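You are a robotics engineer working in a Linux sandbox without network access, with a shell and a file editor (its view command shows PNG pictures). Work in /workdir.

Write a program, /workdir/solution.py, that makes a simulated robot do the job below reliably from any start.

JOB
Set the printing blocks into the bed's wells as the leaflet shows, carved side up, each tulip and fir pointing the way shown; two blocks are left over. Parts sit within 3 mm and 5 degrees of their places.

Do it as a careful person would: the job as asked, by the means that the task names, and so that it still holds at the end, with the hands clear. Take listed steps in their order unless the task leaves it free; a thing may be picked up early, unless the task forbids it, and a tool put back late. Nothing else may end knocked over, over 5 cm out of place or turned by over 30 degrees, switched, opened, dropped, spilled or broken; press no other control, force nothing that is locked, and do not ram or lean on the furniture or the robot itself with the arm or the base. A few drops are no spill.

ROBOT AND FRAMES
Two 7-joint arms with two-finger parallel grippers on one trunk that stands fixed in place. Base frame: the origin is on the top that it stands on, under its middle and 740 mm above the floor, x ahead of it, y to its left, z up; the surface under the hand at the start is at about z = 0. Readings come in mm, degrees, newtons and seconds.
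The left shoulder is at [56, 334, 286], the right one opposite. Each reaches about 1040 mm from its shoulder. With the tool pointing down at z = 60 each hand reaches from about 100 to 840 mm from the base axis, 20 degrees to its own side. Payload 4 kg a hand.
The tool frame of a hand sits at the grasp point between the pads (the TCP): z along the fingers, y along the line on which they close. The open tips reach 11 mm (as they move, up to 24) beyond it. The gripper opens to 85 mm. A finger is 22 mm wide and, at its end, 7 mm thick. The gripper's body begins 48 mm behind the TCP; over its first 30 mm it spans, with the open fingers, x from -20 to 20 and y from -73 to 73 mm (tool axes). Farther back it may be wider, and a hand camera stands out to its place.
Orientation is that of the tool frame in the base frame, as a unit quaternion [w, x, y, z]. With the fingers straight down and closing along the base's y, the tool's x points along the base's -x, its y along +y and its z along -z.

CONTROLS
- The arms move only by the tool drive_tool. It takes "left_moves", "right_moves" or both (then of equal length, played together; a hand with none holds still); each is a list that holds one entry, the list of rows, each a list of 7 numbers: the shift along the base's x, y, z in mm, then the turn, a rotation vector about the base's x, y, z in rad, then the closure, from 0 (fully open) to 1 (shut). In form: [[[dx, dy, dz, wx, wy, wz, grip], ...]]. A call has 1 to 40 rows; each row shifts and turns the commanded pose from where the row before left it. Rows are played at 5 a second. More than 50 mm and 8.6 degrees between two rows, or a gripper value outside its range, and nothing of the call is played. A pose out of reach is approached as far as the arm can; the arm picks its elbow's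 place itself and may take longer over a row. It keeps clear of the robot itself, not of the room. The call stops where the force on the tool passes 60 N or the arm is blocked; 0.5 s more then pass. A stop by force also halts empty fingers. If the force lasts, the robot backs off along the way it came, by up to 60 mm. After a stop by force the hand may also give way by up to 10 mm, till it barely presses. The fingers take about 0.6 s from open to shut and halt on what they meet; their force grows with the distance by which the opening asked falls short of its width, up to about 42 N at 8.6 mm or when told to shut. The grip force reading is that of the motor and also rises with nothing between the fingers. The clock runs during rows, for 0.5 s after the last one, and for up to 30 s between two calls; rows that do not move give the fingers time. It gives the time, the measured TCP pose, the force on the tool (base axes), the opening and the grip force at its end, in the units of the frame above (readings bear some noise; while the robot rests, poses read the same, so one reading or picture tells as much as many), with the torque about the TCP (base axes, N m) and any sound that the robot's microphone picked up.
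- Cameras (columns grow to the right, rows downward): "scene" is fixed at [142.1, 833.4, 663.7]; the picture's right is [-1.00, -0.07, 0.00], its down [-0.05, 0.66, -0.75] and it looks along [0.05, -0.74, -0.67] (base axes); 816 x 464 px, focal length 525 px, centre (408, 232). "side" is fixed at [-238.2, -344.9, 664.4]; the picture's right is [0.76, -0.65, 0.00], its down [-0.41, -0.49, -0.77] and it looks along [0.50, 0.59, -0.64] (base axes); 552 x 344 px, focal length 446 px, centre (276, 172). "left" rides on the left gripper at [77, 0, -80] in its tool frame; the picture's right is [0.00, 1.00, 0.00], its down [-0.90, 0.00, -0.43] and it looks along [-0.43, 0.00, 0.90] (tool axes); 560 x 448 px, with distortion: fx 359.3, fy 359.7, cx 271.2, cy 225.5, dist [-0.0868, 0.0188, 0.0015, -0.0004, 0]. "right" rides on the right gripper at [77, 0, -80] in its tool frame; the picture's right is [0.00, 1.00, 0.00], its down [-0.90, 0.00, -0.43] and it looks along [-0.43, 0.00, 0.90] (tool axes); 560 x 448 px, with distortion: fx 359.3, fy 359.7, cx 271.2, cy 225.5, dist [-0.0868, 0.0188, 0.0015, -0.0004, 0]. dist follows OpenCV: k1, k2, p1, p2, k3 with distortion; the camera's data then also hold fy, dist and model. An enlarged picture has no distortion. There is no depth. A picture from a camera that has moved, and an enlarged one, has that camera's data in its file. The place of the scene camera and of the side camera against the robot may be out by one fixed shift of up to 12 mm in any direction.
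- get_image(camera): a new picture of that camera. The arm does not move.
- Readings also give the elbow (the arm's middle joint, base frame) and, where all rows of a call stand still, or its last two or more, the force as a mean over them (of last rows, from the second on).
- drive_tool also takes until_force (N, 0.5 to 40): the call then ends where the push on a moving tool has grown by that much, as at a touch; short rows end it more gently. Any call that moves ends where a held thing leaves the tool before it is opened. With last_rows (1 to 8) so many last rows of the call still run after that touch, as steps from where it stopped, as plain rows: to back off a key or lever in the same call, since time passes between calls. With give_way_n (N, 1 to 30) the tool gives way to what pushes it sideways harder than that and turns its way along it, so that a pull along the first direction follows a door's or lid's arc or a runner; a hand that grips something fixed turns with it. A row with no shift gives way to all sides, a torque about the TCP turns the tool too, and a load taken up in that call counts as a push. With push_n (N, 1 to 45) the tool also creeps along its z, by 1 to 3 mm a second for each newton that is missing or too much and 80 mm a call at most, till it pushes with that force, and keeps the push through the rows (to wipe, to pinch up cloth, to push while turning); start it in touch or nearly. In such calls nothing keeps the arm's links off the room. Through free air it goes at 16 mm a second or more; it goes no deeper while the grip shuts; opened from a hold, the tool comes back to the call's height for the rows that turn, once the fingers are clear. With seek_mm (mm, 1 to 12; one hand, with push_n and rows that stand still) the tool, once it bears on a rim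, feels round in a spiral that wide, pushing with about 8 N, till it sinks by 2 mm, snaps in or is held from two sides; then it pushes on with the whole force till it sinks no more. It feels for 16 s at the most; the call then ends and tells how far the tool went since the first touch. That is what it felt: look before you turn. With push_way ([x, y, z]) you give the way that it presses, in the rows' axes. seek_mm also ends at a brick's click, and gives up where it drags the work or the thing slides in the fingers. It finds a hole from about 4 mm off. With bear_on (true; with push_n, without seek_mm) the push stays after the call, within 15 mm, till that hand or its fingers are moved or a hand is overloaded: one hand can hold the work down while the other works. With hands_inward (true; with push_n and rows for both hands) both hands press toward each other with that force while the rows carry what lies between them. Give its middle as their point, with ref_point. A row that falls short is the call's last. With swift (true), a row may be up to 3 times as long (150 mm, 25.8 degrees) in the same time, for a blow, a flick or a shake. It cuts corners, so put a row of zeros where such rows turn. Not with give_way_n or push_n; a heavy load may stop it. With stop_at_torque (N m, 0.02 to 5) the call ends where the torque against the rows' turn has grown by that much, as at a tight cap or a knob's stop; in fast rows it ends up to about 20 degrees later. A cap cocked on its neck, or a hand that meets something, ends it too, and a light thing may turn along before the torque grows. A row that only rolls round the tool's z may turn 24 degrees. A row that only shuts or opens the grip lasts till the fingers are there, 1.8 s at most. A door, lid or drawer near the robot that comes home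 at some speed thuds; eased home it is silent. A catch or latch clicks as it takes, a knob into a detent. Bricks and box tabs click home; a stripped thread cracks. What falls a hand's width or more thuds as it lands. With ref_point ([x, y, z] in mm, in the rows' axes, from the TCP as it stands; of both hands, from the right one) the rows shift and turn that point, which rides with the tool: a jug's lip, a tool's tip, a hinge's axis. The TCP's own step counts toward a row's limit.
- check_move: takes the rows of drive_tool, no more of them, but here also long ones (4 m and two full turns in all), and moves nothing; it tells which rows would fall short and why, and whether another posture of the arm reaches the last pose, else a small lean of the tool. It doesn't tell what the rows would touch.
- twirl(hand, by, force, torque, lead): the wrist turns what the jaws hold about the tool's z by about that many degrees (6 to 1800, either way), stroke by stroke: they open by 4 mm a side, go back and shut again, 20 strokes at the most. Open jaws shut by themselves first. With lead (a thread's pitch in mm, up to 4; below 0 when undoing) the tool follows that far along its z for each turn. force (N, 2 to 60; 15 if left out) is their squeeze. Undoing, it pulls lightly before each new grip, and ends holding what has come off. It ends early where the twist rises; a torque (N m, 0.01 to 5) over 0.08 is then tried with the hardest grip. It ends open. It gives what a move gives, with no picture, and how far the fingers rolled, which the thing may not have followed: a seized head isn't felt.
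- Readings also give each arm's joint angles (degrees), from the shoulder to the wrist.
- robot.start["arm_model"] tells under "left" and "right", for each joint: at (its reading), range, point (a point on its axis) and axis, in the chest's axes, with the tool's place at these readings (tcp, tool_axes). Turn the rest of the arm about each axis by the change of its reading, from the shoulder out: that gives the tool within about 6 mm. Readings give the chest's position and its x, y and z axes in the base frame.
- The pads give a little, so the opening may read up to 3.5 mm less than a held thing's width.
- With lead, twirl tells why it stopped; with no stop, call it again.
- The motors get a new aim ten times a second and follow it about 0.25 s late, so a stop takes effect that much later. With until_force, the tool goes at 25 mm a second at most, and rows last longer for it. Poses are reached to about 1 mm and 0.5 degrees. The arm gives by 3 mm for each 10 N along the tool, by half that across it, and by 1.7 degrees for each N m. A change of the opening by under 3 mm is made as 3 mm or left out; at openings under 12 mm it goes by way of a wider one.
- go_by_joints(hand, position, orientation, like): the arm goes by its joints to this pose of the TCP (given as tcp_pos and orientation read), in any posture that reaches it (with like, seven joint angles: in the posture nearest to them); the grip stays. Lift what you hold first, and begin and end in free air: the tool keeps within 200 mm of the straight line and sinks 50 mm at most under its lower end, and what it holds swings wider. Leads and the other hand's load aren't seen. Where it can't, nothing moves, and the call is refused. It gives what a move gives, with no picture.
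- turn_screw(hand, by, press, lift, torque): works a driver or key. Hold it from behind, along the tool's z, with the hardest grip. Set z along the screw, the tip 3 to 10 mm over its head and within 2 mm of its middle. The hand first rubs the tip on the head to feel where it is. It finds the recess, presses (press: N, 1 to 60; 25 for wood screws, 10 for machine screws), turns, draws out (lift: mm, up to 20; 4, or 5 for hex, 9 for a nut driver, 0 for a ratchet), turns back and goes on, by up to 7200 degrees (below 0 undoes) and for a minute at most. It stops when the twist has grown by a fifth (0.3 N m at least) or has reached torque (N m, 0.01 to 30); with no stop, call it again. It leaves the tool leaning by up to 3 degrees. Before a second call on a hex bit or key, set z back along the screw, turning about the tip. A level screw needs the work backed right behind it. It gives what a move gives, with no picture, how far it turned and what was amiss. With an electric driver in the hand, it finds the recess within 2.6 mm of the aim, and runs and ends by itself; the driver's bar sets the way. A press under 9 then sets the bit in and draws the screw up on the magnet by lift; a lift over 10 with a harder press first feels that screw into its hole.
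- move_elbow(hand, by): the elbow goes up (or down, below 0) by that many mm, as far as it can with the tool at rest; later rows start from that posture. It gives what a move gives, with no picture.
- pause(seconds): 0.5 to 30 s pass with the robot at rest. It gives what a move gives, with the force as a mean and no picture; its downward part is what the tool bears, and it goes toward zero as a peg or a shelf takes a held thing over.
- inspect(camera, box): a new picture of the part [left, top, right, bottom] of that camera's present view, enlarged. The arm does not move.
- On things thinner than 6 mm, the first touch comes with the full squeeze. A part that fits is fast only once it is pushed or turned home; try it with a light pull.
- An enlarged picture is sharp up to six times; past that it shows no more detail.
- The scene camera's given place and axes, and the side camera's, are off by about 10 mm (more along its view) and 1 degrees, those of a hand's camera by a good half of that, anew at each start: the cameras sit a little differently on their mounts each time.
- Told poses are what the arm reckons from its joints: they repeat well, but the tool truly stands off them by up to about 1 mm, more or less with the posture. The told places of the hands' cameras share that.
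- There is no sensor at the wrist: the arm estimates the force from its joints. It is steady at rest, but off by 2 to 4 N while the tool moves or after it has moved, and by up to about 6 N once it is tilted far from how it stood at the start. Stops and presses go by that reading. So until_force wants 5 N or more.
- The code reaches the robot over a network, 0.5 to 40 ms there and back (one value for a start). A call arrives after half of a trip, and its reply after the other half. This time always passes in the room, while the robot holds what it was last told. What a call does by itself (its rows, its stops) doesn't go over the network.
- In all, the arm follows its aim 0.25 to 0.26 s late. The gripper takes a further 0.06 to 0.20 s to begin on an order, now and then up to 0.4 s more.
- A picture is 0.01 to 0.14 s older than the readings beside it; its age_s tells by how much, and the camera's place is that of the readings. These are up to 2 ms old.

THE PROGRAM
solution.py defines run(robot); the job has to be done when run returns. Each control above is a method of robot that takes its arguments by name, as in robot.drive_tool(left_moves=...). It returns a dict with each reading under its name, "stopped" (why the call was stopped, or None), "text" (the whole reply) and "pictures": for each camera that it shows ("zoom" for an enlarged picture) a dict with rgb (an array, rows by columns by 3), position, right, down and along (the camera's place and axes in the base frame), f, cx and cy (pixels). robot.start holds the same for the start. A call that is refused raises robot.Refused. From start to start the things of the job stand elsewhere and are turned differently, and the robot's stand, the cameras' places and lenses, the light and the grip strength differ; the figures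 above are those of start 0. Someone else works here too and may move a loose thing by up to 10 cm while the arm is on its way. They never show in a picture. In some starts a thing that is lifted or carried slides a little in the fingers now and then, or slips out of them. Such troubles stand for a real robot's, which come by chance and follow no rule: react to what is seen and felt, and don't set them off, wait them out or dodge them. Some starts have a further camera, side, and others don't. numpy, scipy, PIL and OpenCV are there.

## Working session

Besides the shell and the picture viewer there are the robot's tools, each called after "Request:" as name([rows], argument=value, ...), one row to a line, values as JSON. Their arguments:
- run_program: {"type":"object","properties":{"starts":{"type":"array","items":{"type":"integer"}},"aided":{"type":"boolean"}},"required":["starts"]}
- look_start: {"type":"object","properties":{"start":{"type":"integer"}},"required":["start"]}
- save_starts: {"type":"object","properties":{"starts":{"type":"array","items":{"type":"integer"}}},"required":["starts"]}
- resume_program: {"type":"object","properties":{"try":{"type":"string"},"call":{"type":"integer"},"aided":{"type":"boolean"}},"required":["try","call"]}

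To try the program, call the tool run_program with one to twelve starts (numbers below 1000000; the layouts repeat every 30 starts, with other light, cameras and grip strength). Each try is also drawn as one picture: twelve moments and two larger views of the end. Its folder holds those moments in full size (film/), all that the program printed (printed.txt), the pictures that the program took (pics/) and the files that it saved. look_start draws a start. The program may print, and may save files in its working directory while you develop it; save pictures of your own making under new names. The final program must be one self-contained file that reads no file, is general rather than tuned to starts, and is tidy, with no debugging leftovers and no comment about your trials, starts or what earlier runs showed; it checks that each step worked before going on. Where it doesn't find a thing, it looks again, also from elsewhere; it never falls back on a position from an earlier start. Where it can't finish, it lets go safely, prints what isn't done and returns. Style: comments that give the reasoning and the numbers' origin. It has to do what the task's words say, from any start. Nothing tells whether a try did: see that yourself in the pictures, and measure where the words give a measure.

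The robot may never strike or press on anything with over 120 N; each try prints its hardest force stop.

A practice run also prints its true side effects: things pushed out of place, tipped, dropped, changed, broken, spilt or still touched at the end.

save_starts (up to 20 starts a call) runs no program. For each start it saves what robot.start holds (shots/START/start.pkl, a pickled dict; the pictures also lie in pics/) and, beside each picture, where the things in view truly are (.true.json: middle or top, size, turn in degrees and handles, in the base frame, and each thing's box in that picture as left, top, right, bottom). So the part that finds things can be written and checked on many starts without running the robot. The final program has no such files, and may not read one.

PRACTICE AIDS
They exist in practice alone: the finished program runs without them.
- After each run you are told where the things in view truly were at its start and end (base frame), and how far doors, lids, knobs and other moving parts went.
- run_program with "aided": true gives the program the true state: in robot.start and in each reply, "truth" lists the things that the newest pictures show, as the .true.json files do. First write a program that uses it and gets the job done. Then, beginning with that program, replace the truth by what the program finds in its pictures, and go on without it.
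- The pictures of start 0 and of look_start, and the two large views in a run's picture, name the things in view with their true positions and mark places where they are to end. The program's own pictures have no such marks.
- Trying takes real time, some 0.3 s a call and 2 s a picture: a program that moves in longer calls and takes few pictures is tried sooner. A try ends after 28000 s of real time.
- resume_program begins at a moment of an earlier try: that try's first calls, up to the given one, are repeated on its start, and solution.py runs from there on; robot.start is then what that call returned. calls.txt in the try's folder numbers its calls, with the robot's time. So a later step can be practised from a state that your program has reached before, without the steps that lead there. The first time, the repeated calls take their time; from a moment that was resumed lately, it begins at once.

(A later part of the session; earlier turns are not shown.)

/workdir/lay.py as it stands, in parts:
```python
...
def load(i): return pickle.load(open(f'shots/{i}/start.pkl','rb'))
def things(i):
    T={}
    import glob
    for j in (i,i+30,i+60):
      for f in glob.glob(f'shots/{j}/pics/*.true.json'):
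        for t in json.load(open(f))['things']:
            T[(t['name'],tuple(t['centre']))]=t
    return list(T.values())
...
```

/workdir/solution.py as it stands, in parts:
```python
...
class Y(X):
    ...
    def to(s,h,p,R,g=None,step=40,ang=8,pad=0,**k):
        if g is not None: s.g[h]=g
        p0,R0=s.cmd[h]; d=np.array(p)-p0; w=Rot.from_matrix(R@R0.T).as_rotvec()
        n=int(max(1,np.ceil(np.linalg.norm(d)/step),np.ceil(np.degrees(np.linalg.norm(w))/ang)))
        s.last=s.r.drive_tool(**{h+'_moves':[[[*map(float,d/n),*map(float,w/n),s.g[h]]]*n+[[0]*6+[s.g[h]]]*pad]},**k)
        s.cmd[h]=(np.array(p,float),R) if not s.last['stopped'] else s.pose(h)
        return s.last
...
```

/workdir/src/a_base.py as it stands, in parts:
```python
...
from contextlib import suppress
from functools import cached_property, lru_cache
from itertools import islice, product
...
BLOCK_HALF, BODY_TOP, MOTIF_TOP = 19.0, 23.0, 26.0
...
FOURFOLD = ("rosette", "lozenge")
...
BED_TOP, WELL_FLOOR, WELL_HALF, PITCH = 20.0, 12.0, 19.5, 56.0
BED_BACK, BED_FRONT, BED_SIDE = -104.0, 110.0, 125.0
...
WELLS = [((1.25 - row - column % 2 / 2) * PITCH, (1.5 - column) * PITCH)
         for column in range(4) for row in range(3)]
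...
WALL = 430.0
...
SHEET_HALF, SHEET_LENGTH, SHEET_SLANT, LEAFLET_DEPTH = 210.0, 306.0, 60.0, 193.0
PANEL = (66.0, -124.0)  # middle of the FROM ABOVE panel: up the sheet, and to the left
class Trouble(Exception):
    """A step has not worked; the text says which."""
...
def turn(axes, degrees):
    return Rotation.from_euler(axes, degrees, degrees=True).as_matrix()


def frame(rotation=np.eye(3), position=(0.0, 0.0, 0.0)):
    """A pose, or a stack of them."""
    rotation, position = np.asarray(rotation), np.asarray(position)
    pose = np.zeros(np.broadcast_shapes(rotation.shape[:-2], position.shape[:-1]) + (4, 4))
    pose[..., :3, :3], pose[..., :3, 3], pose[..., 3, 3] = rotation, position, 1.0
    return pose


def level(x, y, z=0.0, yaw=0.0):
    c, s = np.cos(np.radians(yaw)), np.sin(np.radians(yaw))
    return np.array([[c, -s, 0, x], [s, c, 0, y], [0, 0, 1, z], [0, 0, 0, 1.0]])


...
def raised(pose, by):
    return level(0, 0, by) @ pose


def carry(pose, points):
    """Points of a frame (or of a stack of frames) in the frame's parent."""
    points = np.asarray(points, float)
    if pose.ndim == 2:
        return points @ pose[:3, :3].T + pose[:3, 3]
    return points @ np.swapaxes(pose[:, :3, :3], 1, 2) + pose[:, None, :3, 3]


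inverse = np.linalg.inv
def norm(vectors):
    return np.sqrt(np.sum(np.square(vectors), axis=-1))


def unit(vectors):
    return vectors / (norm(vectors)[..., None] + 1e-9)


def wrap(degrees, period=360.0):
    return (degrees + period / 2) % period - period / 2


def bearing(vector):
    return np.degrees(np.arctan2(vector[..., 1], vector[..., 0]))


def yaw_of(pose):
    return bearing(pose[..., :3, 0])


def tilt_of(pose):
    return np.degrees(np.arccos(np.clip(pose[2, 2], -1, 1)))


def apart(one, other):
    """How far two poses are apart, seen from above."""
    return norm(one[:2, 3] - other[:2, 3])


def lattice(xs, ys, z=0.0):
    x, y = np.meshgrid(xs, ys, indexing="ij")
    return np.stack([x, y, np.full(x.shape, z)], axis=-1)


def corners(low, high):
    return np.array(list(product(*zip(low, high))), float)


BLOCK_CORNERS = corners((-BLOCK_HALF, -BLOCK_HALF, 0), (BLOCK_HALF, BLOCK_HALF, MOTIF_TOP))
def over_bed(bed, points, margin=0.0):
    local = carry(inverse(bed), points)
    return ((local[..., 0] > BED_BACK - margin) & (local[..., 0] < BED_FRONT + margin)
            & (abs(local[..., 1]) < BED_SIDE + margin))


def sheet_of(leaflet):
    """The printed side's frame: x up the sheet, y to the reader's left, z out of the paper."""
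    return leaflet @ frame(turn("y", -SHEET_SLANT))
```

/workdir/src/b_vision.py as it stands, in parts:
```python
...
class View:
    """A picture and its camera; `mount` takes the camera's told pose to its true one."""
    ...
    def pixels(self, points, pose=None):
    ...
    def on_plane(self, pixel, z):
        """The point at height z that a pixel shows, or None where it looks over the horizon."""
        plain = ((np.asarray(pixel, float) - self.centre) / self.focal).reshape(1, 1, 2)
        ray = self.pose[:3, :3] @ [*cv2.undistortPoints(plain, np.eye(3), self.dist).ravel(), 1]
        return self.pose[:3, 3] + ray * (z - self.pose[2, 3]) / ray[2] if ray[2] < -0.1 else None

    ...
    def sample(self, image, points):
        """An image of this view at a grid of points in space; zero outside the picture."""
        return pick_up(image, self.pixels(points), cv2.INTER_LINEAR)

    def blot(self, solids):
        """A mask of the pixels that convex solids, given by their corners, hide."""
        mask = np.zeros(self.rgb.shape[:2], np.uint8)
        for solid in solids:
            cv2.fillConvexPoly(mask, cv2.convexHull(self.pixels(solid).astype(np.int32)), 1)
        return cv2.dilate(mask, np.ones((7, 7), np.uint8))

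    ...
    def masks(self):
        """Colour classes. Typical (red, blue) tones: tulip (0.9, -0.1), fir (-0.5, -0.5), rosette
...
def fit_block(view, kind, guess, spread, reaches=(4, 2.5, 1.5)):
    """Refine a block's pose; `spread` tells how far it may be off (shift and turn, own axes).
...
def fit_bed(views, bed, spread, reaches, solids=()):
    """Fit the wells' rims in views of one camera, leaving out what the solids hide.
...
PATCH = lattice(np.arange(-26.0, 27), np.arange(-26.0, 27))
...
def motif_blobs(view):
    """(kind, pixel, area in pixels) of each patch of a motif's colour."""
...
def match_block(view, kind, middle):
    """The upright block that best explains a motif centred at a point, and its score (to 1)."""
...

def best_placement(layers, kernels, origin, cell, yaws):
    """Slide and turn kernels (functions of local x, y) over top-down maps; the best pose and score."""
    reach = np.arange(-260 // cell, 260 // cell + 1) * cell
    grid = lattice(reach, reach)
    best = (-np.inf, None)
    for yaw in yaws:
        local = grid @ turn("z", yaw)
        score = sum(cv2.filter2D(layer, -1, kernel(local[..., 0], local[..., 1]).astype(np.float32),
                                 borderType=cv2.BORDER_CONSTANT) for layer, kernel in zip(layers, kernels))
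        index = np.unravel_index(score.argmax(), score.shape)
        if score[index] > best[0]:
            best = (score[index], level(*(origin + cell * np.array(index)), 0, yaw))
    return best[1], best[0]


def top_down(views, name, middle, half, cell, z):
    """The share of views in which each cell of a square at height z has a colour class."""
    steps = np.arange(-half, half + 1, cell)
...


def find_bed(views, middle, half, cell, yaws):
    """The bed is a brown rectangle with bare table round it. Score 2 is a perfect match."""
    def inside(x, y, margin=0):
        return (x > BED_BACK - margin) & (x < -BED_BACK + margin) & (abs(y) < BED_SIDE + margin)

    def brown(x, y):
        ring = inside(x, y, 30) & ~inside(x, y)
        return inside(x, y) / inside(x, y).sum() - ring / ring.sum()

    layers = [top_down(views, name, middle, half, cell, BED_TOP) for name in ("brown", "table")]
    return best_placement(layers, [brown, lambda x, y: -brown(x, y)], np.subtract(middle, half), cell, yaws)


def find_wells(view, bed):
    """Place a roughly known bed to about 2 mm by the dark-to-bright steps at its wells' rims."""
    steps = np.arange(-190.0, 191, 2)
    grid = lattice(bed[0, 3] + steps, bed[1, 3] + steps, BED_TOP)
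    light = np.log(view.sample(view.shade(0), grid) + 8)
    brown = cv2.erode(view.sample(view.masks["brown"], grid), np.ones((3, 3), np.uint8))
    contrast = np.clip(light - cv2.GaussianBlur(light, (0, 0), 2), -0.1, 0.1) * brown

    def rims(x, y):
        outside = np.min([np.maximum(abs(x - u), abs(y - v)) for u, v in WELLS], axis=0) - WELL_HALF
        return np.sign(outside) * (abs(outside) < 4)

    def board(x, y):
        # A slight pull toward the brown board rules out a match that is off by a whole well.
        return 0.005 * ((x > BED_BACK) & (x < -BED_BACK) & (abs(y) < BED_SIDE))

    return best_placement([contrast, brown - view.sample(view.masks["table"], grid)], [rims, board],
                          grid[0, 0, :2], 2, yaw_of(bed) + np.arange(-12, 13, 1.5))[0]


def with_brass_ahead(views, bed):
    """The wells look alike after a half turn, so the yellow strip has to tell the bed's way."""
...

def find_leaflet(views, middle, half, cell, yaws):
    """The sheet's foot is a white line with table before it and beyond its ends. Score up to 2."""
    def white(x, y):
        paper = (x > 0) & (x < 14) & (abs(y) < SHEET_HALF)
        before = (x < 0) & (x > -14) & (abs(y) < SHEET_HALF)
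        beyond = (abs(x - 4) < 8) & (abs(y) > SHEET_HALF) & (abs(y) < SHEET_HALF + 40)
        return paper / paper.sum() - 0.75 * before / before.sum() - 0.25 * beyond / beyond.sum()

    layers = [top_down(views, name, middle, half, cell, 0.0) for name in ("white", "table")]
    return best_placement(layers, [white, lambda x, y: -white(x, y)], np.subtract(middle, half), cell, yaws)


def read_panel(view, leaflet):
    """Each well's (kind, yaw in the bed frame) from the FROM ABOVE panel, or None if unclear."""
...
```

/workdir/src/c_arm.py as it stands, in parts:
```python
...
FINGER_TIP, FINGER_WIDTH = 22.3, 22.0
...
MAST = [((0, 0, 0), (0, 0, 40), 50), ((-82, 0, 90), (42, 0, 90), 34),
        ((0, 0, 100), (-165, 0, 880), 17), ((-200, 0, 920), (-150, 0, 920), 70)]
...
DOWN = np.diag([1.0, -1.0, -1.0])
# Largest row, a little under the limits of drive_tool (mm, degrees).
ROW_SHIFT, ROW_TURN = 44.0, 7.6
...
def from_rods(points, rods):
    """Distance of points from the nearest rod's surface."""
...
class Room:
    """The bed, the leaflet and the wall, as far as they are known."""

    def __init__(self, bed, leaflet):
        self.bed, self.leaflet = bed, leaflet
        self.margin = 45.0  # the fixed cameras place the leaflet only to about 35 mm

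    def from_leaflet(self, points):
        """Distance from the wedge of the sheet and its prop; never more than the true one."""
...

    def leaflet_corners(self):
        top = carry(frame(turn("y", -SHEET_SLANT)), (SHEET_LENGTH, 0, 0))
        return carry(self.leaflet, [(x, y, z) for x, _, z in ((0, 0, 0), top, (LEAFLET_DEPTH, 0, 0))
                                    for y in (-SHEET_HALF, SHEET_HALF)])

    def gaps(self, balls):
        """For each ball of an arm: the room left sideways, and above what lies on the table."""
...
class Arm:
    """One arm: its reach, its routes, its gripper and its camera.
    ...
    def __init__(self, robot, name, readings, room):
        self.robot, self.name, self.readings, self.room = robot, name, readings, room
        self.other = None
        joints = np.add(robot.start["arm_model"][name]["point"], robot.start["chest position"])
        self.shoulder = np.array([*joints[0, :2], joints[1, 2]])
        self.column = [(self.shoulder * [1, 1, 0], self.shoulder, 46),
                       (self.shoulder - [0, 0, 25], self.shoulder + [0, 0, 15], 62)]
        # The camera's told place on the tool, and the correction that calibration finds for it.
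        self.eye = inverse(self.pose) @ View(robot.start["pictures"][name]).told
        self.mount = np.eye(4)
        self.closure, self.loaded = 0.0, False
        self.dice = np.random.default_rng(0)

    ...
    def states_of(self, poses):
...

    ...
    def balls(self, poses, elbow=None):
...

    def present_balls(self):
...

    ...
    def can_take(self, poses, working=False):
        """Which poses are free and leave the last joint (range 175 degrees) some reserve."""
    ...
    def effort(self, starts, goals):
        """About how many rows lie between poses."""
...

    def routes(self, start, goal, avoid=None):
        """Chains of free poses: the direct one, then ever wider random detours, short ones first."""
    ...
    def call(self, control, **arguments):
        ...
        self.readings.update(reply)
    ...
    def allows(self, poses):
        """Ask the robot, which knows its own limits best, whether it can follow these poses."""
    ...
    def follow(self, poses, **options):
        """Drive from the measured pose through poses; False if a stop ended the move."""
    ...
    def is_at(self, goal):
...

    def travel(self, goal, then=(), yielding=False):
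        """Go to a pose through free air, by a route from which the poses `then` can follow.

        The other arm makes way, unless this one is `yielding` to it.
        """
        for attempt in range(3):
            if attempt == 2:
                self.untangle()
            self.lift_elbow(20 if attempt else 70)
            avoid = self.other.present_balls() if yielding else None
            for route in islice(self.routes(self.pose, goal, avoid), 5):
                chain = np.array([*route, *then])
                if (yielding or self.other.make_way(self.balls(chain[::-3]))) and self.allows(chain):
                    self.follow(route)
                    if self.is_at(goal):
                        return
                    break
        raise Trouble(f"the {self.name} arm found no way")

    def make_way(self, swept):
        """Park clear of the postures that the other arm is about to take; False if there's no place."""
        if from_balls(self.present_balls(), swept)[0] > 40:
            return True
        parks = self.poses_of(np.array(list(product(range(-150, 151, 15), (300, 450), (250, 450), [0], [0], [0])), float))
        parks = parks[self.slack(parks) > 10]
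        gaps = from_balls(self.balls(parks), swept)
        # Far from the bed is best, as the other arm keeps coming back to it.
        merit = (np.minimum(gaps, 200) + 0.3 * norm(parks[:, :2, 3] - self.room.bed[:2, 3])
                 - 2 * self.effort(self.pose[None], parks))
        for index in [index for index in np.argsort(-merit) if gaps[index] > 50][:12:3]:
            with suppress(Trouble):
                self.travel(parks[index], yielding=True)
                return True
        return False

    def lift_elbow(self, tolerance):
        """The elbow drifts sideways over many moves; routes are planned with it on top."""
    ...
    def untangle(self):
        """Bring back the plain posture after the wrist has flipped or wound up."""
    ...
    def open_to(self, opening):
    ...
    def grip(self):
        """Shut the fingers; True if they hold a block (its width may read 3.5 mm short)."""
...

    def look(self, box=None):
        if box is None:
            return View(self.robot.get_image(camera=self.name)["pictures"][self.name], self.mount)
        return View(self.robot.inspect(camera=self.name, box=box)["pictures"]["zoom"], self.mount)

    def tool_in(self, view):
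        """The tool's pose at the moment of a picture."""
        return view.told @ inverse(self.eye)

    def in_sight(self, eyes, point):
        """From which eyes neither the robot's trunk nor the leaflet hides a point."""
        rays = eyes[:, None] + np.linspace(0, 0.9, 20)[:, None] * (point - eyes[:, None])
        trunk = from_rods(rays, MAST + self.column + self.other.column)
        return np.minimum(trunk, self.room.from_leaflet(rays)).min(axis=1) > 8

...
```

View /workdir/v/a.png

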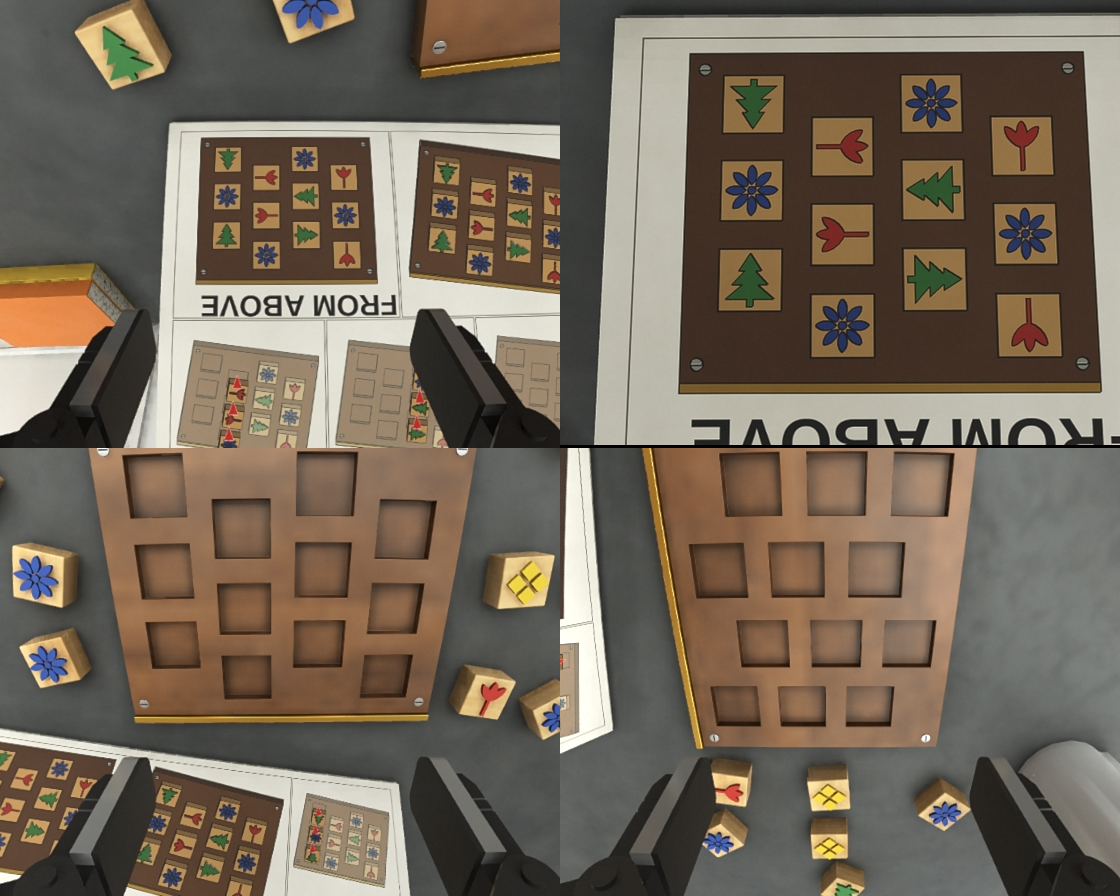

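```bash
cd /workdir && cat > src/d_plan.py <<'E'
# ---- Grasps ----

HOVER = 70.0  # backed off this far along the fingers, the camera has the block in mid-picture
CARRY = 56.0  # a carried block's bottom passes 18 mm over seated blocks, and has little way to fall
# Fingertips over the block's bottom: for a well they have to clear the bed's top, 8 mm up.
HIGH_GRIP, LOW_GRIP = 11.0, 5.0
# A negative lean lifts the camera. Leaning the other way it sees a held block too flatly to
# measure it for a well, but that is the way to reach in beside the arm's own base.
WELL_LEANS, ALL_LEANS = (0, -15, -25, -35, 12), (0, -15, -25, -35, -45, 12, 25, 33, 40)
# Seated blocks stand 18 mm apart, which leaves room for a finger at the narrow opening only.
WIDE, NARROW = 56.0, 46.0

# `hold` is the tool's pose in the block's frame, `target` the pose that the block is to get.
Plan = namedtuple("Plan", "cost arm block hold opening target")


@dataclass(eq=False)
class Block:
    kind: str
    pose: np.ndarray
    seen_from: float  # the camera's distance; the nearer, the better the pose


def backed(poses, by):
    return poses @ level(0, 0, -by)


def lifted(tools, block, spare=0.0):
    """The tool's poses with a block, now at this pose, raised to carrying height."""
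    return raised(tools, max(CARRY - block[..., 2, 3].min(), 30) + spare)


def holds(leans, tips):
    """Tool poses that pinch a block's middle from each side, with the fingers' corner at `tips`."""
    sides, leans = np.array(list(product((0, 90, 180, 270), leans)), float).T
    rotations = turn("ZY", np.column_stack([sides, leans])) @ DOWN
    inset = 6.0  # the middle of the touching part of a pad, from its end
    height = tips + inset * np.cos(np.radians(leans)) + FINGER_WIDTH / 2 * abs(np.sin(np.radians(leans)))
    return frame(rotations, height[:, None] * [0, 0, 1] - (FINGER_TIP - inset) * rotations[:, :, 2])


def workable(arm, tools, block):
    """From which tool poses an arm can come and go, empty and with a block that lies at this pose."""
    return (arm.can_take(tools, working=True) & arm.can_take(backed(tools, HOVER))
            & arm.can_take(lifted(tools, block)))


@lru_cache(None)
def finger_points(opening):
    """Points on and in both fingers, which are 7 mm thick at the end and 15 mm at 30 mm from it."""
    x, share, back, side = np.array(list(product(np.linspace(-11, 11, 6), (0, 0.5, 1), range(0, 45, 5), (-1, 1)))).T
    return np.column_stack([x, side * (opening / 2 + share * (7 + 0.27 * back)), FINGER_TIP - back])


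def fingers_fit(tools, opening, bed, blocks):
    """At which tool poses the open fingers keep 2 mm from the table, the bed and these blocks."""
    points = carry(tools, finger_points(opening))
    free = points[..., 2] > 2 + BED_TOP * over_bed(bed, points, 3)
    for block in blocks:
        if norm(tools[:, :2, 3] - block[:2, 3]).min() < 110:
            local = carry(inverse(block), points)
            free &= (abs(local[..., :2]).max(axis=-1) > BLOCK_HALF + 2) | (local[..., 2] > MOTIF_TOP + 2)
    return free.all(axis=1)


def turned_like(pose, model):
    """The pose of a fourfold block, turned by quarters to be most like another."""
    return pose @ level(0, 0, 0, 90 * round(wrap(yaw_of(model) - yaw_of(pose)) / 90))


def pinched(hold):
    """A hold after the shutting pads have centred the block and squared it up."""
    side = 90 * round(bearing(hold[:3, 1]) / 90) + 90
    tool = level(0, 0, 0, -side) @ hold
    lean = np.degrees(np.arctan2(-tool[0, 2], -tool[2, 2]))
    return level(0, 0, 0, side) @ frame(turn("y", lean) @ DOWN, tool[:3, 3] * [1, 0, 1])


E
cat > src/e_job.py <<'E'
# ---- The job ----

# The table within the arms' reach, in cells.
CELL = 15.0
CELLS = lattice(np.arange(-300, 900, CELL), np.arange(-900, 901, CELL))
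# Calibration views: the point of the bed looked at, and the spin and lean wished for. Spins part
# the camera's shift from the bed's; different points and leans part its turn from the bed's.
CALIBRATION = [((30, 65), -75, -5), ((-30, 65), 0, -25), ((-30, -65), 0, 0), ((30, -65), 75, -20)]
# How far a block's fit may stray from the first guess (shift and turn, the block's axes).
LYING, TILTED = (3, 3, 0.3, 0.2, 0.2, 5), (4, 4, 5, 10, 10, 8)


class Job:
    def __init__(self, robot):
        self.robot = robot
        self.room = Room()
        readings = dict(robot.start)
        self.arms = [Arm(robot, name, readings, self.room) for name in ("left", "right")]
        self.arms[0].other, self.arms[1].other = self.arms[::-1]
        self.active = self.arms[0]
        self.pattern = []   # each well's (kind, yaw)
        self.filled = set()
        self.blocks = []    # loose blocks that have been measured
        self.hints = []     # (kind, point) of motifs that haven't
        self.looks = []     # (point, eye) of the looks taken in search of blocks
        self.failed = []    # (arm, tool pose) of grasps that came to nothing
        self.bare = np.zeros(CELLS.shape[:2], bool)
        self.seen = np.zeros(CELLS.shape[:2], bool)

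    # -- Looking round --

    def fixed_views(self):
        return [View(self.robot.get_image(camera=name)["pictures"][name])
                for name in ("scene", "side") if name in self.robot.start["pictures"]]

    def view_from(self, choices):
        """Take a picture from the cheapest of (cost, arm, pose) that can be reached."""
        for _, arm, pose in sorted(choices, key=lambda choice: choice[0])[:9:2]:
            with suppress(Trouble):
                arm.closure = 0.0
                arm.travel(pose)
                self.active = arm
                return arm.look()
        raise Trouble("no place to look from can be reached")

    def look_at(self, point, distance, lean=-25.0, heading=None):
        """A hand picture of a point, from another side than earlier looks at that place."""
        earlier = [eye for place, eye in self.looks if norm(place - point) < 50]
        choices = []
        for arm in self.arms:
            poses = arm.viewpoints(point, distance)
            if len(poses):
                cost = (self.detour(arm, poses) + 0.4 * abs(arm.states_of(poses)[:, 4] - lean)
                        + sum(np.maximum(160 - norm(poses[:, :3, 3] - eye), 0) for eye in earlier))
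                if heading is not None:
                    cost += abs(wrap(yaw_of(poses) - heading))
                choices += [(value, arm, pose) for value, pose in zip(cost, poses)]
        try:
            return self.view_from(choices)
        finally:
            self.looks.append((point, self.active.pose[:3, 3]))

    def detour(self, arm, poses):
        """The rows to each pose, with some for the other arm to make way."""
        return arm.effort(arm.pose[None], poses) + 10 * (arm is not self.active)

    def survey(self):
        """Find the bed and the leaflet, calibrate both hand cameras and read the pattern."""
        views = [View(picture) for picture in self.robot.start["pictures"].values()]
        for attempt in range(3):
            # The bed stands ahead of the robot; behind it is only floor of much the same brown.
            self.room.bed = with_brass_ahead(views, find_bed(views, (500, 0), 500, 6, np.arange(-90, 90, 4)))
            self.room.leaflet = find_leaflet(views, self.room.bed)
            try:
                arms = sorted(self.arms, key=lambda arm: apart(arm.pose, self.room.bed))
                close_ups = [(arm, view) for arm in arms for view in self.calibrate(arm)]
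                break
            except Trouble:
                if attempt == 2:
                    raise
                views = self.fixed_views() + [arm.look() for arm in self.arms]
        self.read_leaflet([view for _, view in close_ups])
        for arm, view in close_ups:
            self.notice(arm, view)

    def calibrate(self, arm):
        """Fit the camera's mount, and the bed as this arm reckons it, to four views of the wells."""
        views = []
        way = 1 if arm.states_of(arm.pose[None])[0, 3] < 0 else -1
        for aim, spin, lean in CALIBRATION[::way]:
            poses = arm.viewpoints(carry(self.room.bed, (*aim, BED_TOP)), 270)
            if len(poses):
                cost = abs(arm.states_of(poses)[:, 3:5] - [spin, lean]) @ [1, 2]
                views.append(self.view_from([(value, arm, pose) for value, pose in zip(cost, poses)]))
        if len(views) < 3:
            raise Trouble(f"the {arm.name} hand can't get to see the bed")
        guesses = (with_brass_ahead(views, find_wells(view, self.room.bed)) for view in views)
        for guess in guesses:
            for view in views:
                view.pose = view.told
            arm.bed, arm.mount, count = fit_bed(views, guess, (6, 6, 2, 5, 5, 5, 1, 1, 1), (12, 8, 5, 3, 2))
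            # A view shows up to 336 rim points; a fit that is off by a rim's width gets under 130.
            if count > 170 * len(views):
                self.room.bed = arm.bed
                return views
        arm.mount = np.eye(4)
        raise Trouble("the bed was not found")

    def read_leaflet(self, views):
        for lean, distance in ((5, 260), (-5, 330), (12, 220), (0, 400)):
            self.room.leaflet = find_leaflet(views, self.room.bed)
            panel = carry(sheet_of(self.room.leaflet), (*PANEL, 0))
            with suppress(Trouble):
                views = views + [self.look_at(panel, distance, lean, yaw_of(self.room.leaflet) + 180)]
                self.room.leaflet = find_leaflet(views, self.room.bed)
                self.pattern = read_panel(views[-1], self.room.leaflet)
                if self.pattern:
                    self.room.margin = 15.0
                    self.notice(self.active, views[-1])
                    return
        raise Trouble("the leaflet could not be read")

    # -- Keeping track of the blocks --

    def seat(self, well, bed=None):
        """The pose that a well's block is to have."""
        bed = self.room.bed if bed is None else bed
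        return bed @ level(*WELLS[well], WELL_FLOOR, self.pattern[well][1])

    def seated(self):
        return [self.seat(well) for well in self.filled]

    def motifs_in(self, view):
        """(kind, pixel, point) of what may be a loose block's motif: not print, floor or seated."""
        hidden = view.blot([self.room.leaflet_corners()]) if self.room.faces(view) else 0 * view.masks["wood"]
        for kind, pixel, area in motif_blobs(view):
            point = view.on_plane(pixel, MOTIF_TOP)
            if point is None or hidden[int(pixel[1]), int(pixel[0])]:
                continue
            reach = point - view.pose[:3, 3]
            size = area * norm(reach) ** 3 / -reach[2] / view.focal.prod()  # motifs have 250 to 700 mm2
            raised_point = view.on_plane(pixel, WELL_FLOOR + MOTIF_TOP)
            if (100 < size < 1600 and view.sample(view.masks["wood"], PATCH + point).mean() > 0.08
                    and not any(self.pattern[well][0] == kind and norm(self.seat(well)[:2, 3] - raised_point[:2]) < 22
                                for well in self.filled)):
                yield kind, pixel, point

    def identify(self, view, kind, pixel):
        """The pose of the block that a motif is on: on the table, in a well or on the bed's top."""
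        fits = [(0.0, None)]
        for base in (0.0, WELL_FLOOR, BED_TOP):
            middle = view.on_plane(pixel, base + MOTIF_TOP - 1.5)
            if over_bed(self.room.bed, middle, 10) == (base > 0):
                guess, score = match_block(view, kind, middle)
                if score > 0.7:
                    fits.append(fit_block(view, kind, guess, LYING)[::-1])
        share, pose = max(fits, key=lambda fit: fit[0])
        # A whole block gets over 0.8; print and half-hidden motifs stay under 0.5.
        return pose if share > 0.65 else None

    def notice(self, arm, view):
        """Bring blocks, hints and the map of bare table up to date; returns the blocks measured."""
        eye = view.pose[:3, 3]

        def shown_as(name, points):
            # The fingers, as grey as the table, fill the picture's lowest third.
            plain = (view.pixels(points)[..., 1] < 0.65 * view.size[1]) & (norm(points - eye) < 600)
            return plain & (view.sample(view.masks[name], points) > 0.9)

        open_view = arm.in_sight(eye, CELLS)
        self.bare |= shown_as("table", CELLS) & open_view
        self.seen |= self.bare | shown_as("brown", CELLS) & open_view
        face = lattice((-8, 0, 8), (-8, 0, 8), BODY_TOP)
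        self.blocks = [block for block in self.blocks if not (
            shown_as("table", carry(block.pose, face)).all() and arm.in_sight(eye, block.pose[:3, 3]))]
        measured = []
        for kind, pixel, point in self.motifs_in(view):
            pose = self.identify(view, kind, pixel) if norm(point - eye) < 560 else None
            if pose is None:
                self.hints.append((kind, point))
                continue
            block = Block(kind, pose, norm(point - eye))
            same = [old for old in self.blocks if norm(old.pose[:3, 3] - pose[:3, 3]) < 24]
            if not any(old.kind == kind and old.seen_from < 0.7 * block.seen_from and apart(old.pose, pose) < 5
                       for old in same):
                self.blocks = [old for old in self.blocks if old not in same] + [block]
                measured.append(block)
        self.sift_hints()
        return measured

    def sift_hints(self):
        """Drop the hints that a measured block explains, or that three looks have not cleared up."""
        self.hints = [(kind, point) for kind, point in self.hints
                      if not any(block.kind == kind and norm(block.pose[:2, 3] - point[:2]) < 40 for block in self.blocks)
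                      and sum(norm(place - point) < 50 for place, _ in self.looks) < 3]

    def open_cells(self, margin):
        """The cells that are this far from the bed, the leaflet, the robot and every known block."""
        trunk = MAST + self.arms[0].column + self.arms[1].column
        free = ~over_bed(self.room.bed, CELLS, margin) & (self.room.from_leaflet(CELLS) > margin)
        free &= from_rods(CELLS + [0, 0, 40], trunk) > margin
        for block in self.blocks:
            free &= norm(CELLS[..., :2] - block.pose[:2, 3]) > margin + 30
        return free & (carry(inverse(self.room.bed), CELLS)[..., 0] < WALL - 110)

    def search(self, kind):
        """One look for a block: where a motif was glimpsed, else where no camera has seen the table."""
        if not any(hint[0] == kind for hint in self.hints):
            self.hints += [(found, point) for view in self.fixed_views() for found, _, point in self.motifs_in(view)
                           if not over_bed(self.room.bed, point, 20) and min(
                               norm(point - arm.shoulder) for arm in self.arms) < 900]
            self.sift_hints()
        points = [point for found, point in self.hints if found == kind]
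        if points:
            point = min(points, key=lambda p: norm(p - self.active.pose[:3, 3]))
            self.hints = [hint for hint in self.hints if norm(hint[1] - point) > 50]
        else:
            unknown = self.open_cells(10) & ~self.seen
            for place, _ in self.looks:
                unknown &= norm(CELLS - place) > 70
            unknown = cv2.erode(unknown.astype(np.float32), np.ones((2, 2), np.uint8))  # room for a block
            # The blocks are strewn round the bed, most of them within 300 mm.
            promise = unknown * cv2.GaussianBlur(unknown, (0, 0), 4) * np.exp(-norm(CELLS - self.room.bed[:3, 3]) / 120)
            if promise.max() < 1e-3:
                raise Trouble(f"no {kind} block was found")
            point = CELLS[np.unravel_index(promise.argmax(), promise.shape)]
        again = any(norm(place - point) < 50 for place, _ in self.looks)
        with suppress(Trouble):
            view = self.look_at(point, 210 if again else 340)
            self.notice(self.active, view)

    # -- Planning --

    def obstacles(self, block):
        return self.seated() + [other.pose for other in self.blocks if other is not block]

    def grasps(self, block, choice):
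        """(cost, arm, hold, opening) for each of these holds that an arm can take on a block."""
        tools = block.pose @ choice
        wide, narrow = (fingers_fit(tools, opening, self.room.bed, self.obstacles(block)) for opening in (WIDE, NARROW))
        for arm in self.arms:
            cost = self.detour(arm, backed(tools, HOVER)) + 0.3 * abs(arm.states_of(tools)[:, 4]) + 8 * ~wide
            for other, failed in self.failed:
                cost += 100 * (other is arm) * (norm(backed(tools, 100)[:, :3, 3] - backed(failed, 100)[:3, 3]) < 15) * (
                    tools[:, :3, 0] @ failed[:3, 0] > 0.8)
            for index in np.flatnonzero(narrow & workable(arm, tools, block.pose)):
                yield cost[index], arm, choice[index], WIDE if wide[index] else NARROW

    def direct_plans(self, block, well):
        """The ways to take a block to a well in one grasp."""
        turns = (0, 90, 180, 270) if block.kind in FOURFOLD else (0,)
        for cost, arm, hold, opening in self.grasps(block, holds(WELL_LEANS, HIGH_GRIP)):
            targets = np.array([self.seat(well, arm.bed) @ level(0, 0, 0, yaw) for yaw in turns])
            efforts = arm.effort((block.pose @ hold)[None], targets @ hold)
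            for index in np.flatnonzero(workable(arm, targets @ hold, targets)):
                yield Plan(cost + efforts[index], arm, block, hold, opening, targets[index])

    def free_spots(self, start, end):
        """Middles of bare patches of table, those nearest to the way between two poses first."""
        patches = cv2.erode(self.bare.astype(np.uint8), np.ones((5, 5), np.uint8)) > 0
        spots = CELLS[::2, ::2][(patches & self.open_cells(50))[::2, ::2]]
        return spots[np.argsort(norm(spots - start[:3, 3]) + 1.3 * norm(spots - end[:3, 3]))]

    def relay_plans(self, block, well=None):
        """The ways to move a block to a free spot from which one grasp takes it to the well."""
        firsts = sorted(self.grasps(block, np.concatenate([holds(ALL_LEANS, tips) for tips in (LOW_GRIP, HIGH_GRIP)])),
                        key=lambda grasp: grasp[0])[:10]
        seconds = []
        for arm in self.arms if well is not None else ():
            seat, choice = self.seat(well, arm.bed), holds(WELL_LEANS, HIGH_GRIP)
            seconds += [(arm, hold) for hold in choice[workable(arm, seat @ choice, seat)]]
        for spot in self.free_spots(block.pose, self.room.bed)[:250] if firsts else ():
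            targets = np.array([level(*spot, yaw) for yaw in range(0, 360, 30)])
            onward = np.full(len(targets), 0.0 if well is None else np.inf)
            for arm, hold in seconds:
                cost = arm.effort(targets @ hold, (seat @ hold)[None]) + 0.3 * abs(arm.states_of(targets @ hold)[:, 4])
                onward = np.minimum(onward, np.where(workable(arm, targets @ hold, targets), cost, np.inf))
            for cost, arm, hold, opening in firsts if np.isfinite(onward).any() else ():
                total = cost + arm.effort((block.pose @ hold)[None], targets @ hold) + onward
                total[~workable(arm, targets @ hold, targets)] = np.inf
                if np.isfinite(total.min()):
                    yield Plan(50 + total.min(), arm, block, hold, opening, targets[total.argmin()])

    def plan_for(self, well):
        """The next move toward filling a well, or None if no known block will do."""
        kind = self.pattern[well][0]
        strays = [block for block in self.blocks if over_bed(self.room.bed, block.pose[:3, 3])]
        blocks = strays[:1] or [block for block in self.blocks if block.kind == kind]
        plans = [plan for block in blocks if block.kind == kind for plan in self.direct_plans(block, well)]
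        if min((plan.cost for plan in plans), default=np.inf) > 100:
            for block in blocks:
                plans += islice(self.relay_plans(block, well if block.kind == kind else None), 30)
        return min(plans, key=lambda plan: plan.cost, default=None)

    # -- Handling --

    def take(self, plan):
        """Pick the block up and carry it over its target; the hold, or None if it lay elsewhere."""
        arm, old = plan.arm, plan.block
        self.active, arm.closure = arm, 1 - plan.opening / 85
        tool = old.pose @ plan.hold
        arm.travel(backed(tool, HOVER), then=[tool, lifted(tool, old.pose)])
        # Someone may have moved the block, so only this last picture counts.
        self.blocks.remove(old)
        near = [block for block in self.notice(arm, arm.look())
                if block.kind == old.kind and apart(block.pose, old.pose) < 15]
        if not near:
            self.hints.append((old.kind, old.pose[:3, 3]))
            return None
        block = near[0]
        if block.kind in FOURFOLD:
            block.pose = turned_like(block.pose, old.pose)
        tool = block.pose @ plan.hold
        if (abs(wrap(yaw_of(block.pose) - yaw_of(old.pose))) > 12
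                or not fingers_fit(tool[None], plan.opening, self.room.bed, self.obstacles(block))[0]):
            return None
        goal = plan.target @ plan.hold
        way_in = [backed(tool, 35), tool]
        route = arm.find_route(lifted(goal, plan.target), first=[*way_in, lifted(tool, block.pose)], then=[goal])
        self.blocks.remove(block)
        if not (arm.follow(way_in, until_force=12) and arm.grip()):
            self.hints.append((block.kind, block.pose[:3, 3]))
            self.let_go(arm, plan.opening)
            raise Trouble(f"the {block.kind} block was missed")
        hold = pinched(inverse(block.pose) @ arm.pose)
        arm.follow([lifted(arm.pose, block.pose), *route[2:]])
        if not arm.is_at(route[-1]):
            raise Trouble("the way with the block was barred")
        return hold

    def let_go(self, arm, opening=NARROW):
        arm.open_to(opening)
        arm.follow([backed(arm.pose, HOVER)])

    def put_down(self, arm, kind, target, hold):
        """Lower the block to the table by touch, let go, and see where it lies."""
        goal = target @ hold
        arm.follow([raised(goal, 35)])
        arm.follow([raised(goal, -3)], until_force=8)
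        self.let_go(arm, WIDE)
        self.hints.append((kind, target[:3, 3]))
        self.notice(arm, arm.look())

    def measure_held(self, arm, view, kind, hold):
        """The hold as the picture shows it. Between the pads a block can only slide and pivot."""
        tool = arm.tool_in(view)
        across = abs(np.round(hold[:3, 1]))  # which of the block's axes the pads press along
        guess = tool @ inverse(hold)
        pose, share = fit_block(view, kind, guess, [*(1.5 - across)[:2], 0.4, *(0.2 + 0.2 * across)])
        if share < 0.8:
            pose, share = fit_block(view, kind, guess, [*(6 - 5.5 * across), *(0.3 + 8 * across)], (14, 9, 6, 4, 2.5, 1.5))
        if share < 0.6:
            raise Trouble("the held block is not as expected")
        return inverse(pose) @ tool

    def set_in(self, arm, well, target, hold):
        """Measure block and well in one picture, push the block home, let go and check it."""
        kind = self.pattern[well][0]
        view = arm.look()
        hold = self.measure_held(arm, view, kind, hold)
        solids = [carry(pose, BLOCK_CORNERS) for pose in (*self.seated(), arm.pose @ inverse(hold))]
        solids += [carry(arm.pose, corners((-20, 18 * side, -50), (20, 60 * side, FINGER_TIP))) for side in (-1, 1)]
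        bed, _, count = fit_bed([view], arm.bed, (0.7, 0.7, 0.1), (3.5, 2), solids)
        if count > 20:
            target = bed @ inverse(arm.bed) @ target
        goal = target @ hold
        rim = BED_TOP - WELL_FLOOR

        def depth_left():
            return (arm.pose @ inverse(hold))[2, 3] - WELL_FLOOR

        arm.follow([raised(goal, 30), raised(goal, rim + 7)])
        # Aiming 3 mm too deep gives a push of 10 N on the well's floor.
        arm.follow([raised(goal, rim + 2), raised(goal, -3)], until_force=20)
        if depth_left() > 3:
            arm.call("drive_tool", **arm.moves(np.zeros((3, 6))), push_n=10, seek_mm=4, push_way=[0, 0, -1])
        if depth_left() > 3:
            arm.follow([raised(arm.pose, CARRY - BED_TOP)])
            raise Trouble("the block did not go into its well")
        self.let_go(arm)
        view = arm.look()
        if self.sits_in(view, well, arm.bed):
            self.filled.add(well)
        self.notice(arm, view)

    def sits_in(self, view, well, bed):
        """Whether a picture shows the right block, the right way round, level and down in a well."""
        seat = self.seat(well, bed)
        pose, share = fit_block(view, self.pattern[well][0], seat, (0.7, 0.7, 3, 2, 2, 2))
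        error = inverse(seat) @ pose
        return share > 0.6 and norm(error[:3, 3]) < 2.5 and tilt_of(error) < 4 and abs(yaw_of(error)) < 4

    def carry_out(self, plan, well):
        """One move of a block. Whatever goes wrong, it ends with the hand empty."""
        arm, kind, hold = plan.arm, plan.block.kind, plan.hold
        try:
            try:
                hold = self.take(plan)
                if hold is not None and plan.target[2, 3] > 0:
                    self.set_in(arm, well, plan.target, hold)
                elif hold is not None:
                    self.put_down(arm, kind, plan.target, hold)
            except Dropped:
                raise
            except Trouble as trouble:
                print(f"Trying another way, as {trouble}.")
                self.failed.append((arm, plan.block.pose @ plan.hold))
                if arm.loaded:
                    self.set_aside(arm, kind, hold)
        except Dropped:
            print(f"The {kind} block slipped out of the fingers; looking for it.")
            below = arm.pose[:3, 3] * [1, 1, 0]
            self.looks = [look for look in self.looks if norm(look[0] - below) > 150]
            self.seen &= norm(CELLS - below) > 150
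            arm.follow([raised(arm.pose, 50)])
            view = self.look_at(below, 260)
            self.notice(self.active, view)

    def set_aside(self, arm, kind, hold):
        """Put the held block on the nearest free spot that the arm gets to."""
        held = arm.pose @ inverse(hold)
        targets = np.array([level(*spot, yaw_of(held) + yaw) for spot in self.free_spots(held, held)[:60]
                            for yaw in (0, -45, 45)]).reshape(-1, 4, 4)
        for target in targets[workable(arm, targets @ hold, targets)][:12:3]:
            try:
                arm.travel(lifted(target @ hold, target), then=[target @ hold])
            except Dropped:
                raise
            except Trouble:
                continue
            return self.put_down(arm, kind, target, hold)
        raise Trouble("there is no place to put the block down")

    def fill(self, well):
        moves = searches = 0
        while well not in self.filled:
            if moves >= 10 or searches >= 25:
                raise Trouble("it has not worked in many attempts")
            plan = self.plan_for(well)
            if plan:
                moves += 1
                self.carry_out(plan, well)
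            else:
                searches += 1
                self.search(self.pattern[well][0])

    def check_bed(self):
        """Look the bed over, and count as empty each well whose block fails in two looks."""
        doubtful = set(self.filled)
        for _ in range(2):
            if doubtful:
                middle = np.mean([self.seat(well)[:3, 3] for well in doubtful], axis=0)
                view = self.look_at(middle, 300)
                doubtful = {well for well in doubtful if not self.sits_in(view, well, self.active.bed)}
        self.filled -= doubtful
        if doubtful:
            self.notice(self.active, view)

    def work(self):
        self.survey()
        for _ in range(3):
            for well, (kind, _) in enumerate(self.pattern):
                try:
                    self.fill(well)
                except Trouble as trouble:
                    print(f"The {kind} for well {well + 1} has to wait: {trouble}.")
                    if any(arm.loaded for arm in self.arms):
                        raise
            self.check_bed()
            if len(self.filled) == len(WELLS):
                return
            self.looks, self.failed = [], []

    def finish(self):
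        """Let go of anything still held, by touch, and lift both hands well clear."""
        for arm in self.arms:
            with suppress(Trouble, self.robot.Refused):
                if arm.loaded:
                    arm.follow([raised(arm.pose, 25 - arm.pose[2, 3])], until_force=8)
                    self.let_go(arm)
            with suppress(Trouble, self.robot.Refused):
                if arm.pose[2, 3] < 150:
                    arm.follow([raised(arm.pose, 170 - arm.pose[2, 3])])


def run(robot):
    job = Job(robot)
    try:
        job.work()
    except (Trouble, robot.Refused) as trouble:
        print(f"Stopped: {trouble}.")
    job.finish()
    empty = [well + 1 for well in range(len(WELLS)) if well not in job.filled]
    print(f"Not done: wells {empty} (counted down the columns from the left)." if empty
          else "All twelve blocks sit in their wells.")
E
python - <<'E'
s=open('/workdir/src/a_base.py').read()
s=s.replace("from functools import","from dataclasses import dataclass\nfrom functools import")
open('/workdir/src/a_base.py','w').write(s)

s=open('/workdir/src/b_vision.py').read()
s=s.replace('''over top-down maps; the best pose and score."""''','''over top-down maps; the best pose."""''')
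s=s.replace("    return best[1], best[0]\n","    return best[1]\n")
s=s.replace("yaw_of(bed) + np.arange(-12, 13, 1.5))[0]","yaw_of(bed) + np.arange(-12, 13, 1.5))")
s=s.replace(" Score 2 is a perfect match.","").replace(" Score up to 2.","")
s=s.replace("def find_leaflet(views, middle, half, cell, yaws):","def find_leaflet(views, bed):")
s=s.replace('''    layers = [top_down(views, name, middle, half, cell, 0.0) for name in ("white", "table")]
    return best_placement(layers, [white, lambda x, y: -white(x, y)], np.subtract(middle, half), cell, yaws)
''','''    # The leaflet stands behind the bed and faces about the same way, so only that strip is searched.
    middle, half, cell = carry(bed, (190, 0, 0))[:2], 420, 5
    steps = np.arange(-half, half + 1, cell)
    local = carry(inverse(bed), lattice(middle[0] + steps, middle[1] + steps))
    allowed = (local[..., 0] > BED_FRONT) & (local[..., 0] < WALL - 130) & (abs(local[..., 1]) < 200)
    layers = [top_down(views, name, middle, half, cell, 0.0) for name in ("white", "table")]
    return best_placement(layers, [white, lambda x, y: -white(x, y)], middle - half, cell,
                          yaw_of(bed) + np.arange(-24, 25, 2), allowed)
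''')
s=s.replace("def best_placement(layers, kernels, origin, cell, yaws):","def best_placement(layers, kernels, origin, cell, yaws, allowed=True):")
s=s.replace("        index = np.unravel_index(score.argmax(), score.shape)","        index = np.unravel_index(np.where(allowed, score, -np.inf).argmax(), score.shape)")
open('/workdir/src/b_vision.py','w').write(s)

s=open('/workdir/src/c_arm.py').read()
s=s.replace('''    def __init__(self, bed, leaflet):
        self.bed, self.leaflet = bed, leaflet
''','''    def __init__(self):
        self.bed = self.leaflet = None
''')
s=s.replace('''    def leaflet_corners(self):
        top = carry(frame(turn("y", -SHEET_SLANT)), (SHEET_LENGTH, 0, 0))
        return carry(self.leaflet, [(x, y, z) for x, _, z in ((0, 0, 0), top, (LEAFLET_DEPTH, 0, 0))
                                    for y in (-SHEET_HALF, SHEET_HALF)])

''','')
s=s.replace('''        self.mount = np.eye(4)
        self.closure''','''        self.mount = np.eye(4)
        self.bed = None  # as this arm reckons it: the two differ by up to 2 mm
        self.closure''')
a=s.index("    def travel(self, goal"); b=s.index("    def make_way(")
s=s[:a]+'''    def find_route(self, goal, first=(), then=(), yielding=False):
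        """A route through free air to a pose, to be driven after the poses `first` and before `then`.

        The other arm makes way for all of it, unless this one is `yielding` to the other.
        """
        avoid = self.other.present_balls() if yielding else None
        for attempt in range(3):
            if attempt == 2:
                self.untangle()
            self.lift_elbow(10 if attempt else 70)
            for route in islice(self.routes(first[-1] if first else self.pose, goal, avoid), 5):
                chain = np.array([*first, *route, *then])
                if (yielding or self.other.make_way(self.balls(chain[::-3]))) and self.allows(chain):
                    return route
        raise Trouble(f"the {self.name} arm found no way")

    def travel(self, goal, then=(), yielding=False):
        self.follow(self.find_route(goal, then=then, yielding=yielding))
        if not self.is_at(goal):
            raise Trouble(f"the {self.name} arm did not arrive")

'''+s[b:]
a=s.index("    def look(self, box=None)"); b=s.index("    def tool_in(")
s=s[:a]+'''    def look(self):
        return View(self.robot.get_image(camera=self.name)["pictures"][self.name], self.mount)

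'''+s[b:]
a=s.index("    def in_sight(")
s=s[:a]+'''    def in_sight(self, eyes, points):
        """Where neither the robot's trunk nor the leaflet stands between eyes and points."""
        rays = np.array([eyes + share * (points - eyes) for share in np.linspace(0, 0.9, 12)])
        trunk = from_rods(rays, MAST + self.column + self.other.column)
        return np.minimum(trunk, self.room.from_leaflet(rays)).min(axis=0) > 8

    def viewpoints(self, point, distance):
        """Free tool poses that show a point a little above the middle, where no finger hides it."""
        rotations = turn("ZY", list(product(range(0, 360, 15), (-55, -40, -25, -12, 0, 12)))) @ DOWN
        aim = carry(self.eye, distance * unit(np.array([0, -0.15, 1])))
        poses = frame(rotations, point - rotations @ aim)
        return poses[self.can_take(poses) & self.in_sight((poses @ self.eye)[:, :3, 3], point)]


'''
open('/workdir/src/c_arm.py','w').write(s)

s=open('/workdir/src/e_job.py').read()
s=s.replace('''        hidden = view.blot([self.room.leaflet_corners()]) if self.room.faces(view) else 0 * view.masks["wood"]
''','')
s=s.replace('''            if point is None or hidden[int(pixel[1]), int(pixel[0])]:
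                continue
            reach = point - view.pose[:3, 3]
''','''            if point is None:
                continue
            reach = point - view.pose[:3, 3]
            if self.room.from_leaflet(point - np.linspace(0, 1, 60)[:, None] * reach).min() < 3:
                continue
''')
open('/workdir/src/e_job.py','w').write(s)
E
cat > src/dev.py <<'E'


# ======== development harness ========
import pickle, time as _time
np.set_printoptions(precision=1, suppress=True, linewidth=200)
_LOG = []; _OUT = open("dev.txt", "w"); _T0 = _time.time(); _J = {}
def _say(*a):
    print("%6.1f" % _J.get("clock", 0), *a, file=_OUT, flush=True)
def _six(p):
    return np.array([*p[:3, 3], *Rotation.from_matrix(p[:3, :3]).as_rotvec(degrees=True)])
def _xyz(p):
    return "(%.1f %.1f %.1f y%.1f t%.1f)" % (*p[:3, 3], yaw_of(p), tilt_of(p))
class _Robot:
    def __init__(s, r): s.r = r; s.start = r.start; s.Refused = r.Refused; s.n = 0; s.pics = 0
    def __getattr__(s, name):
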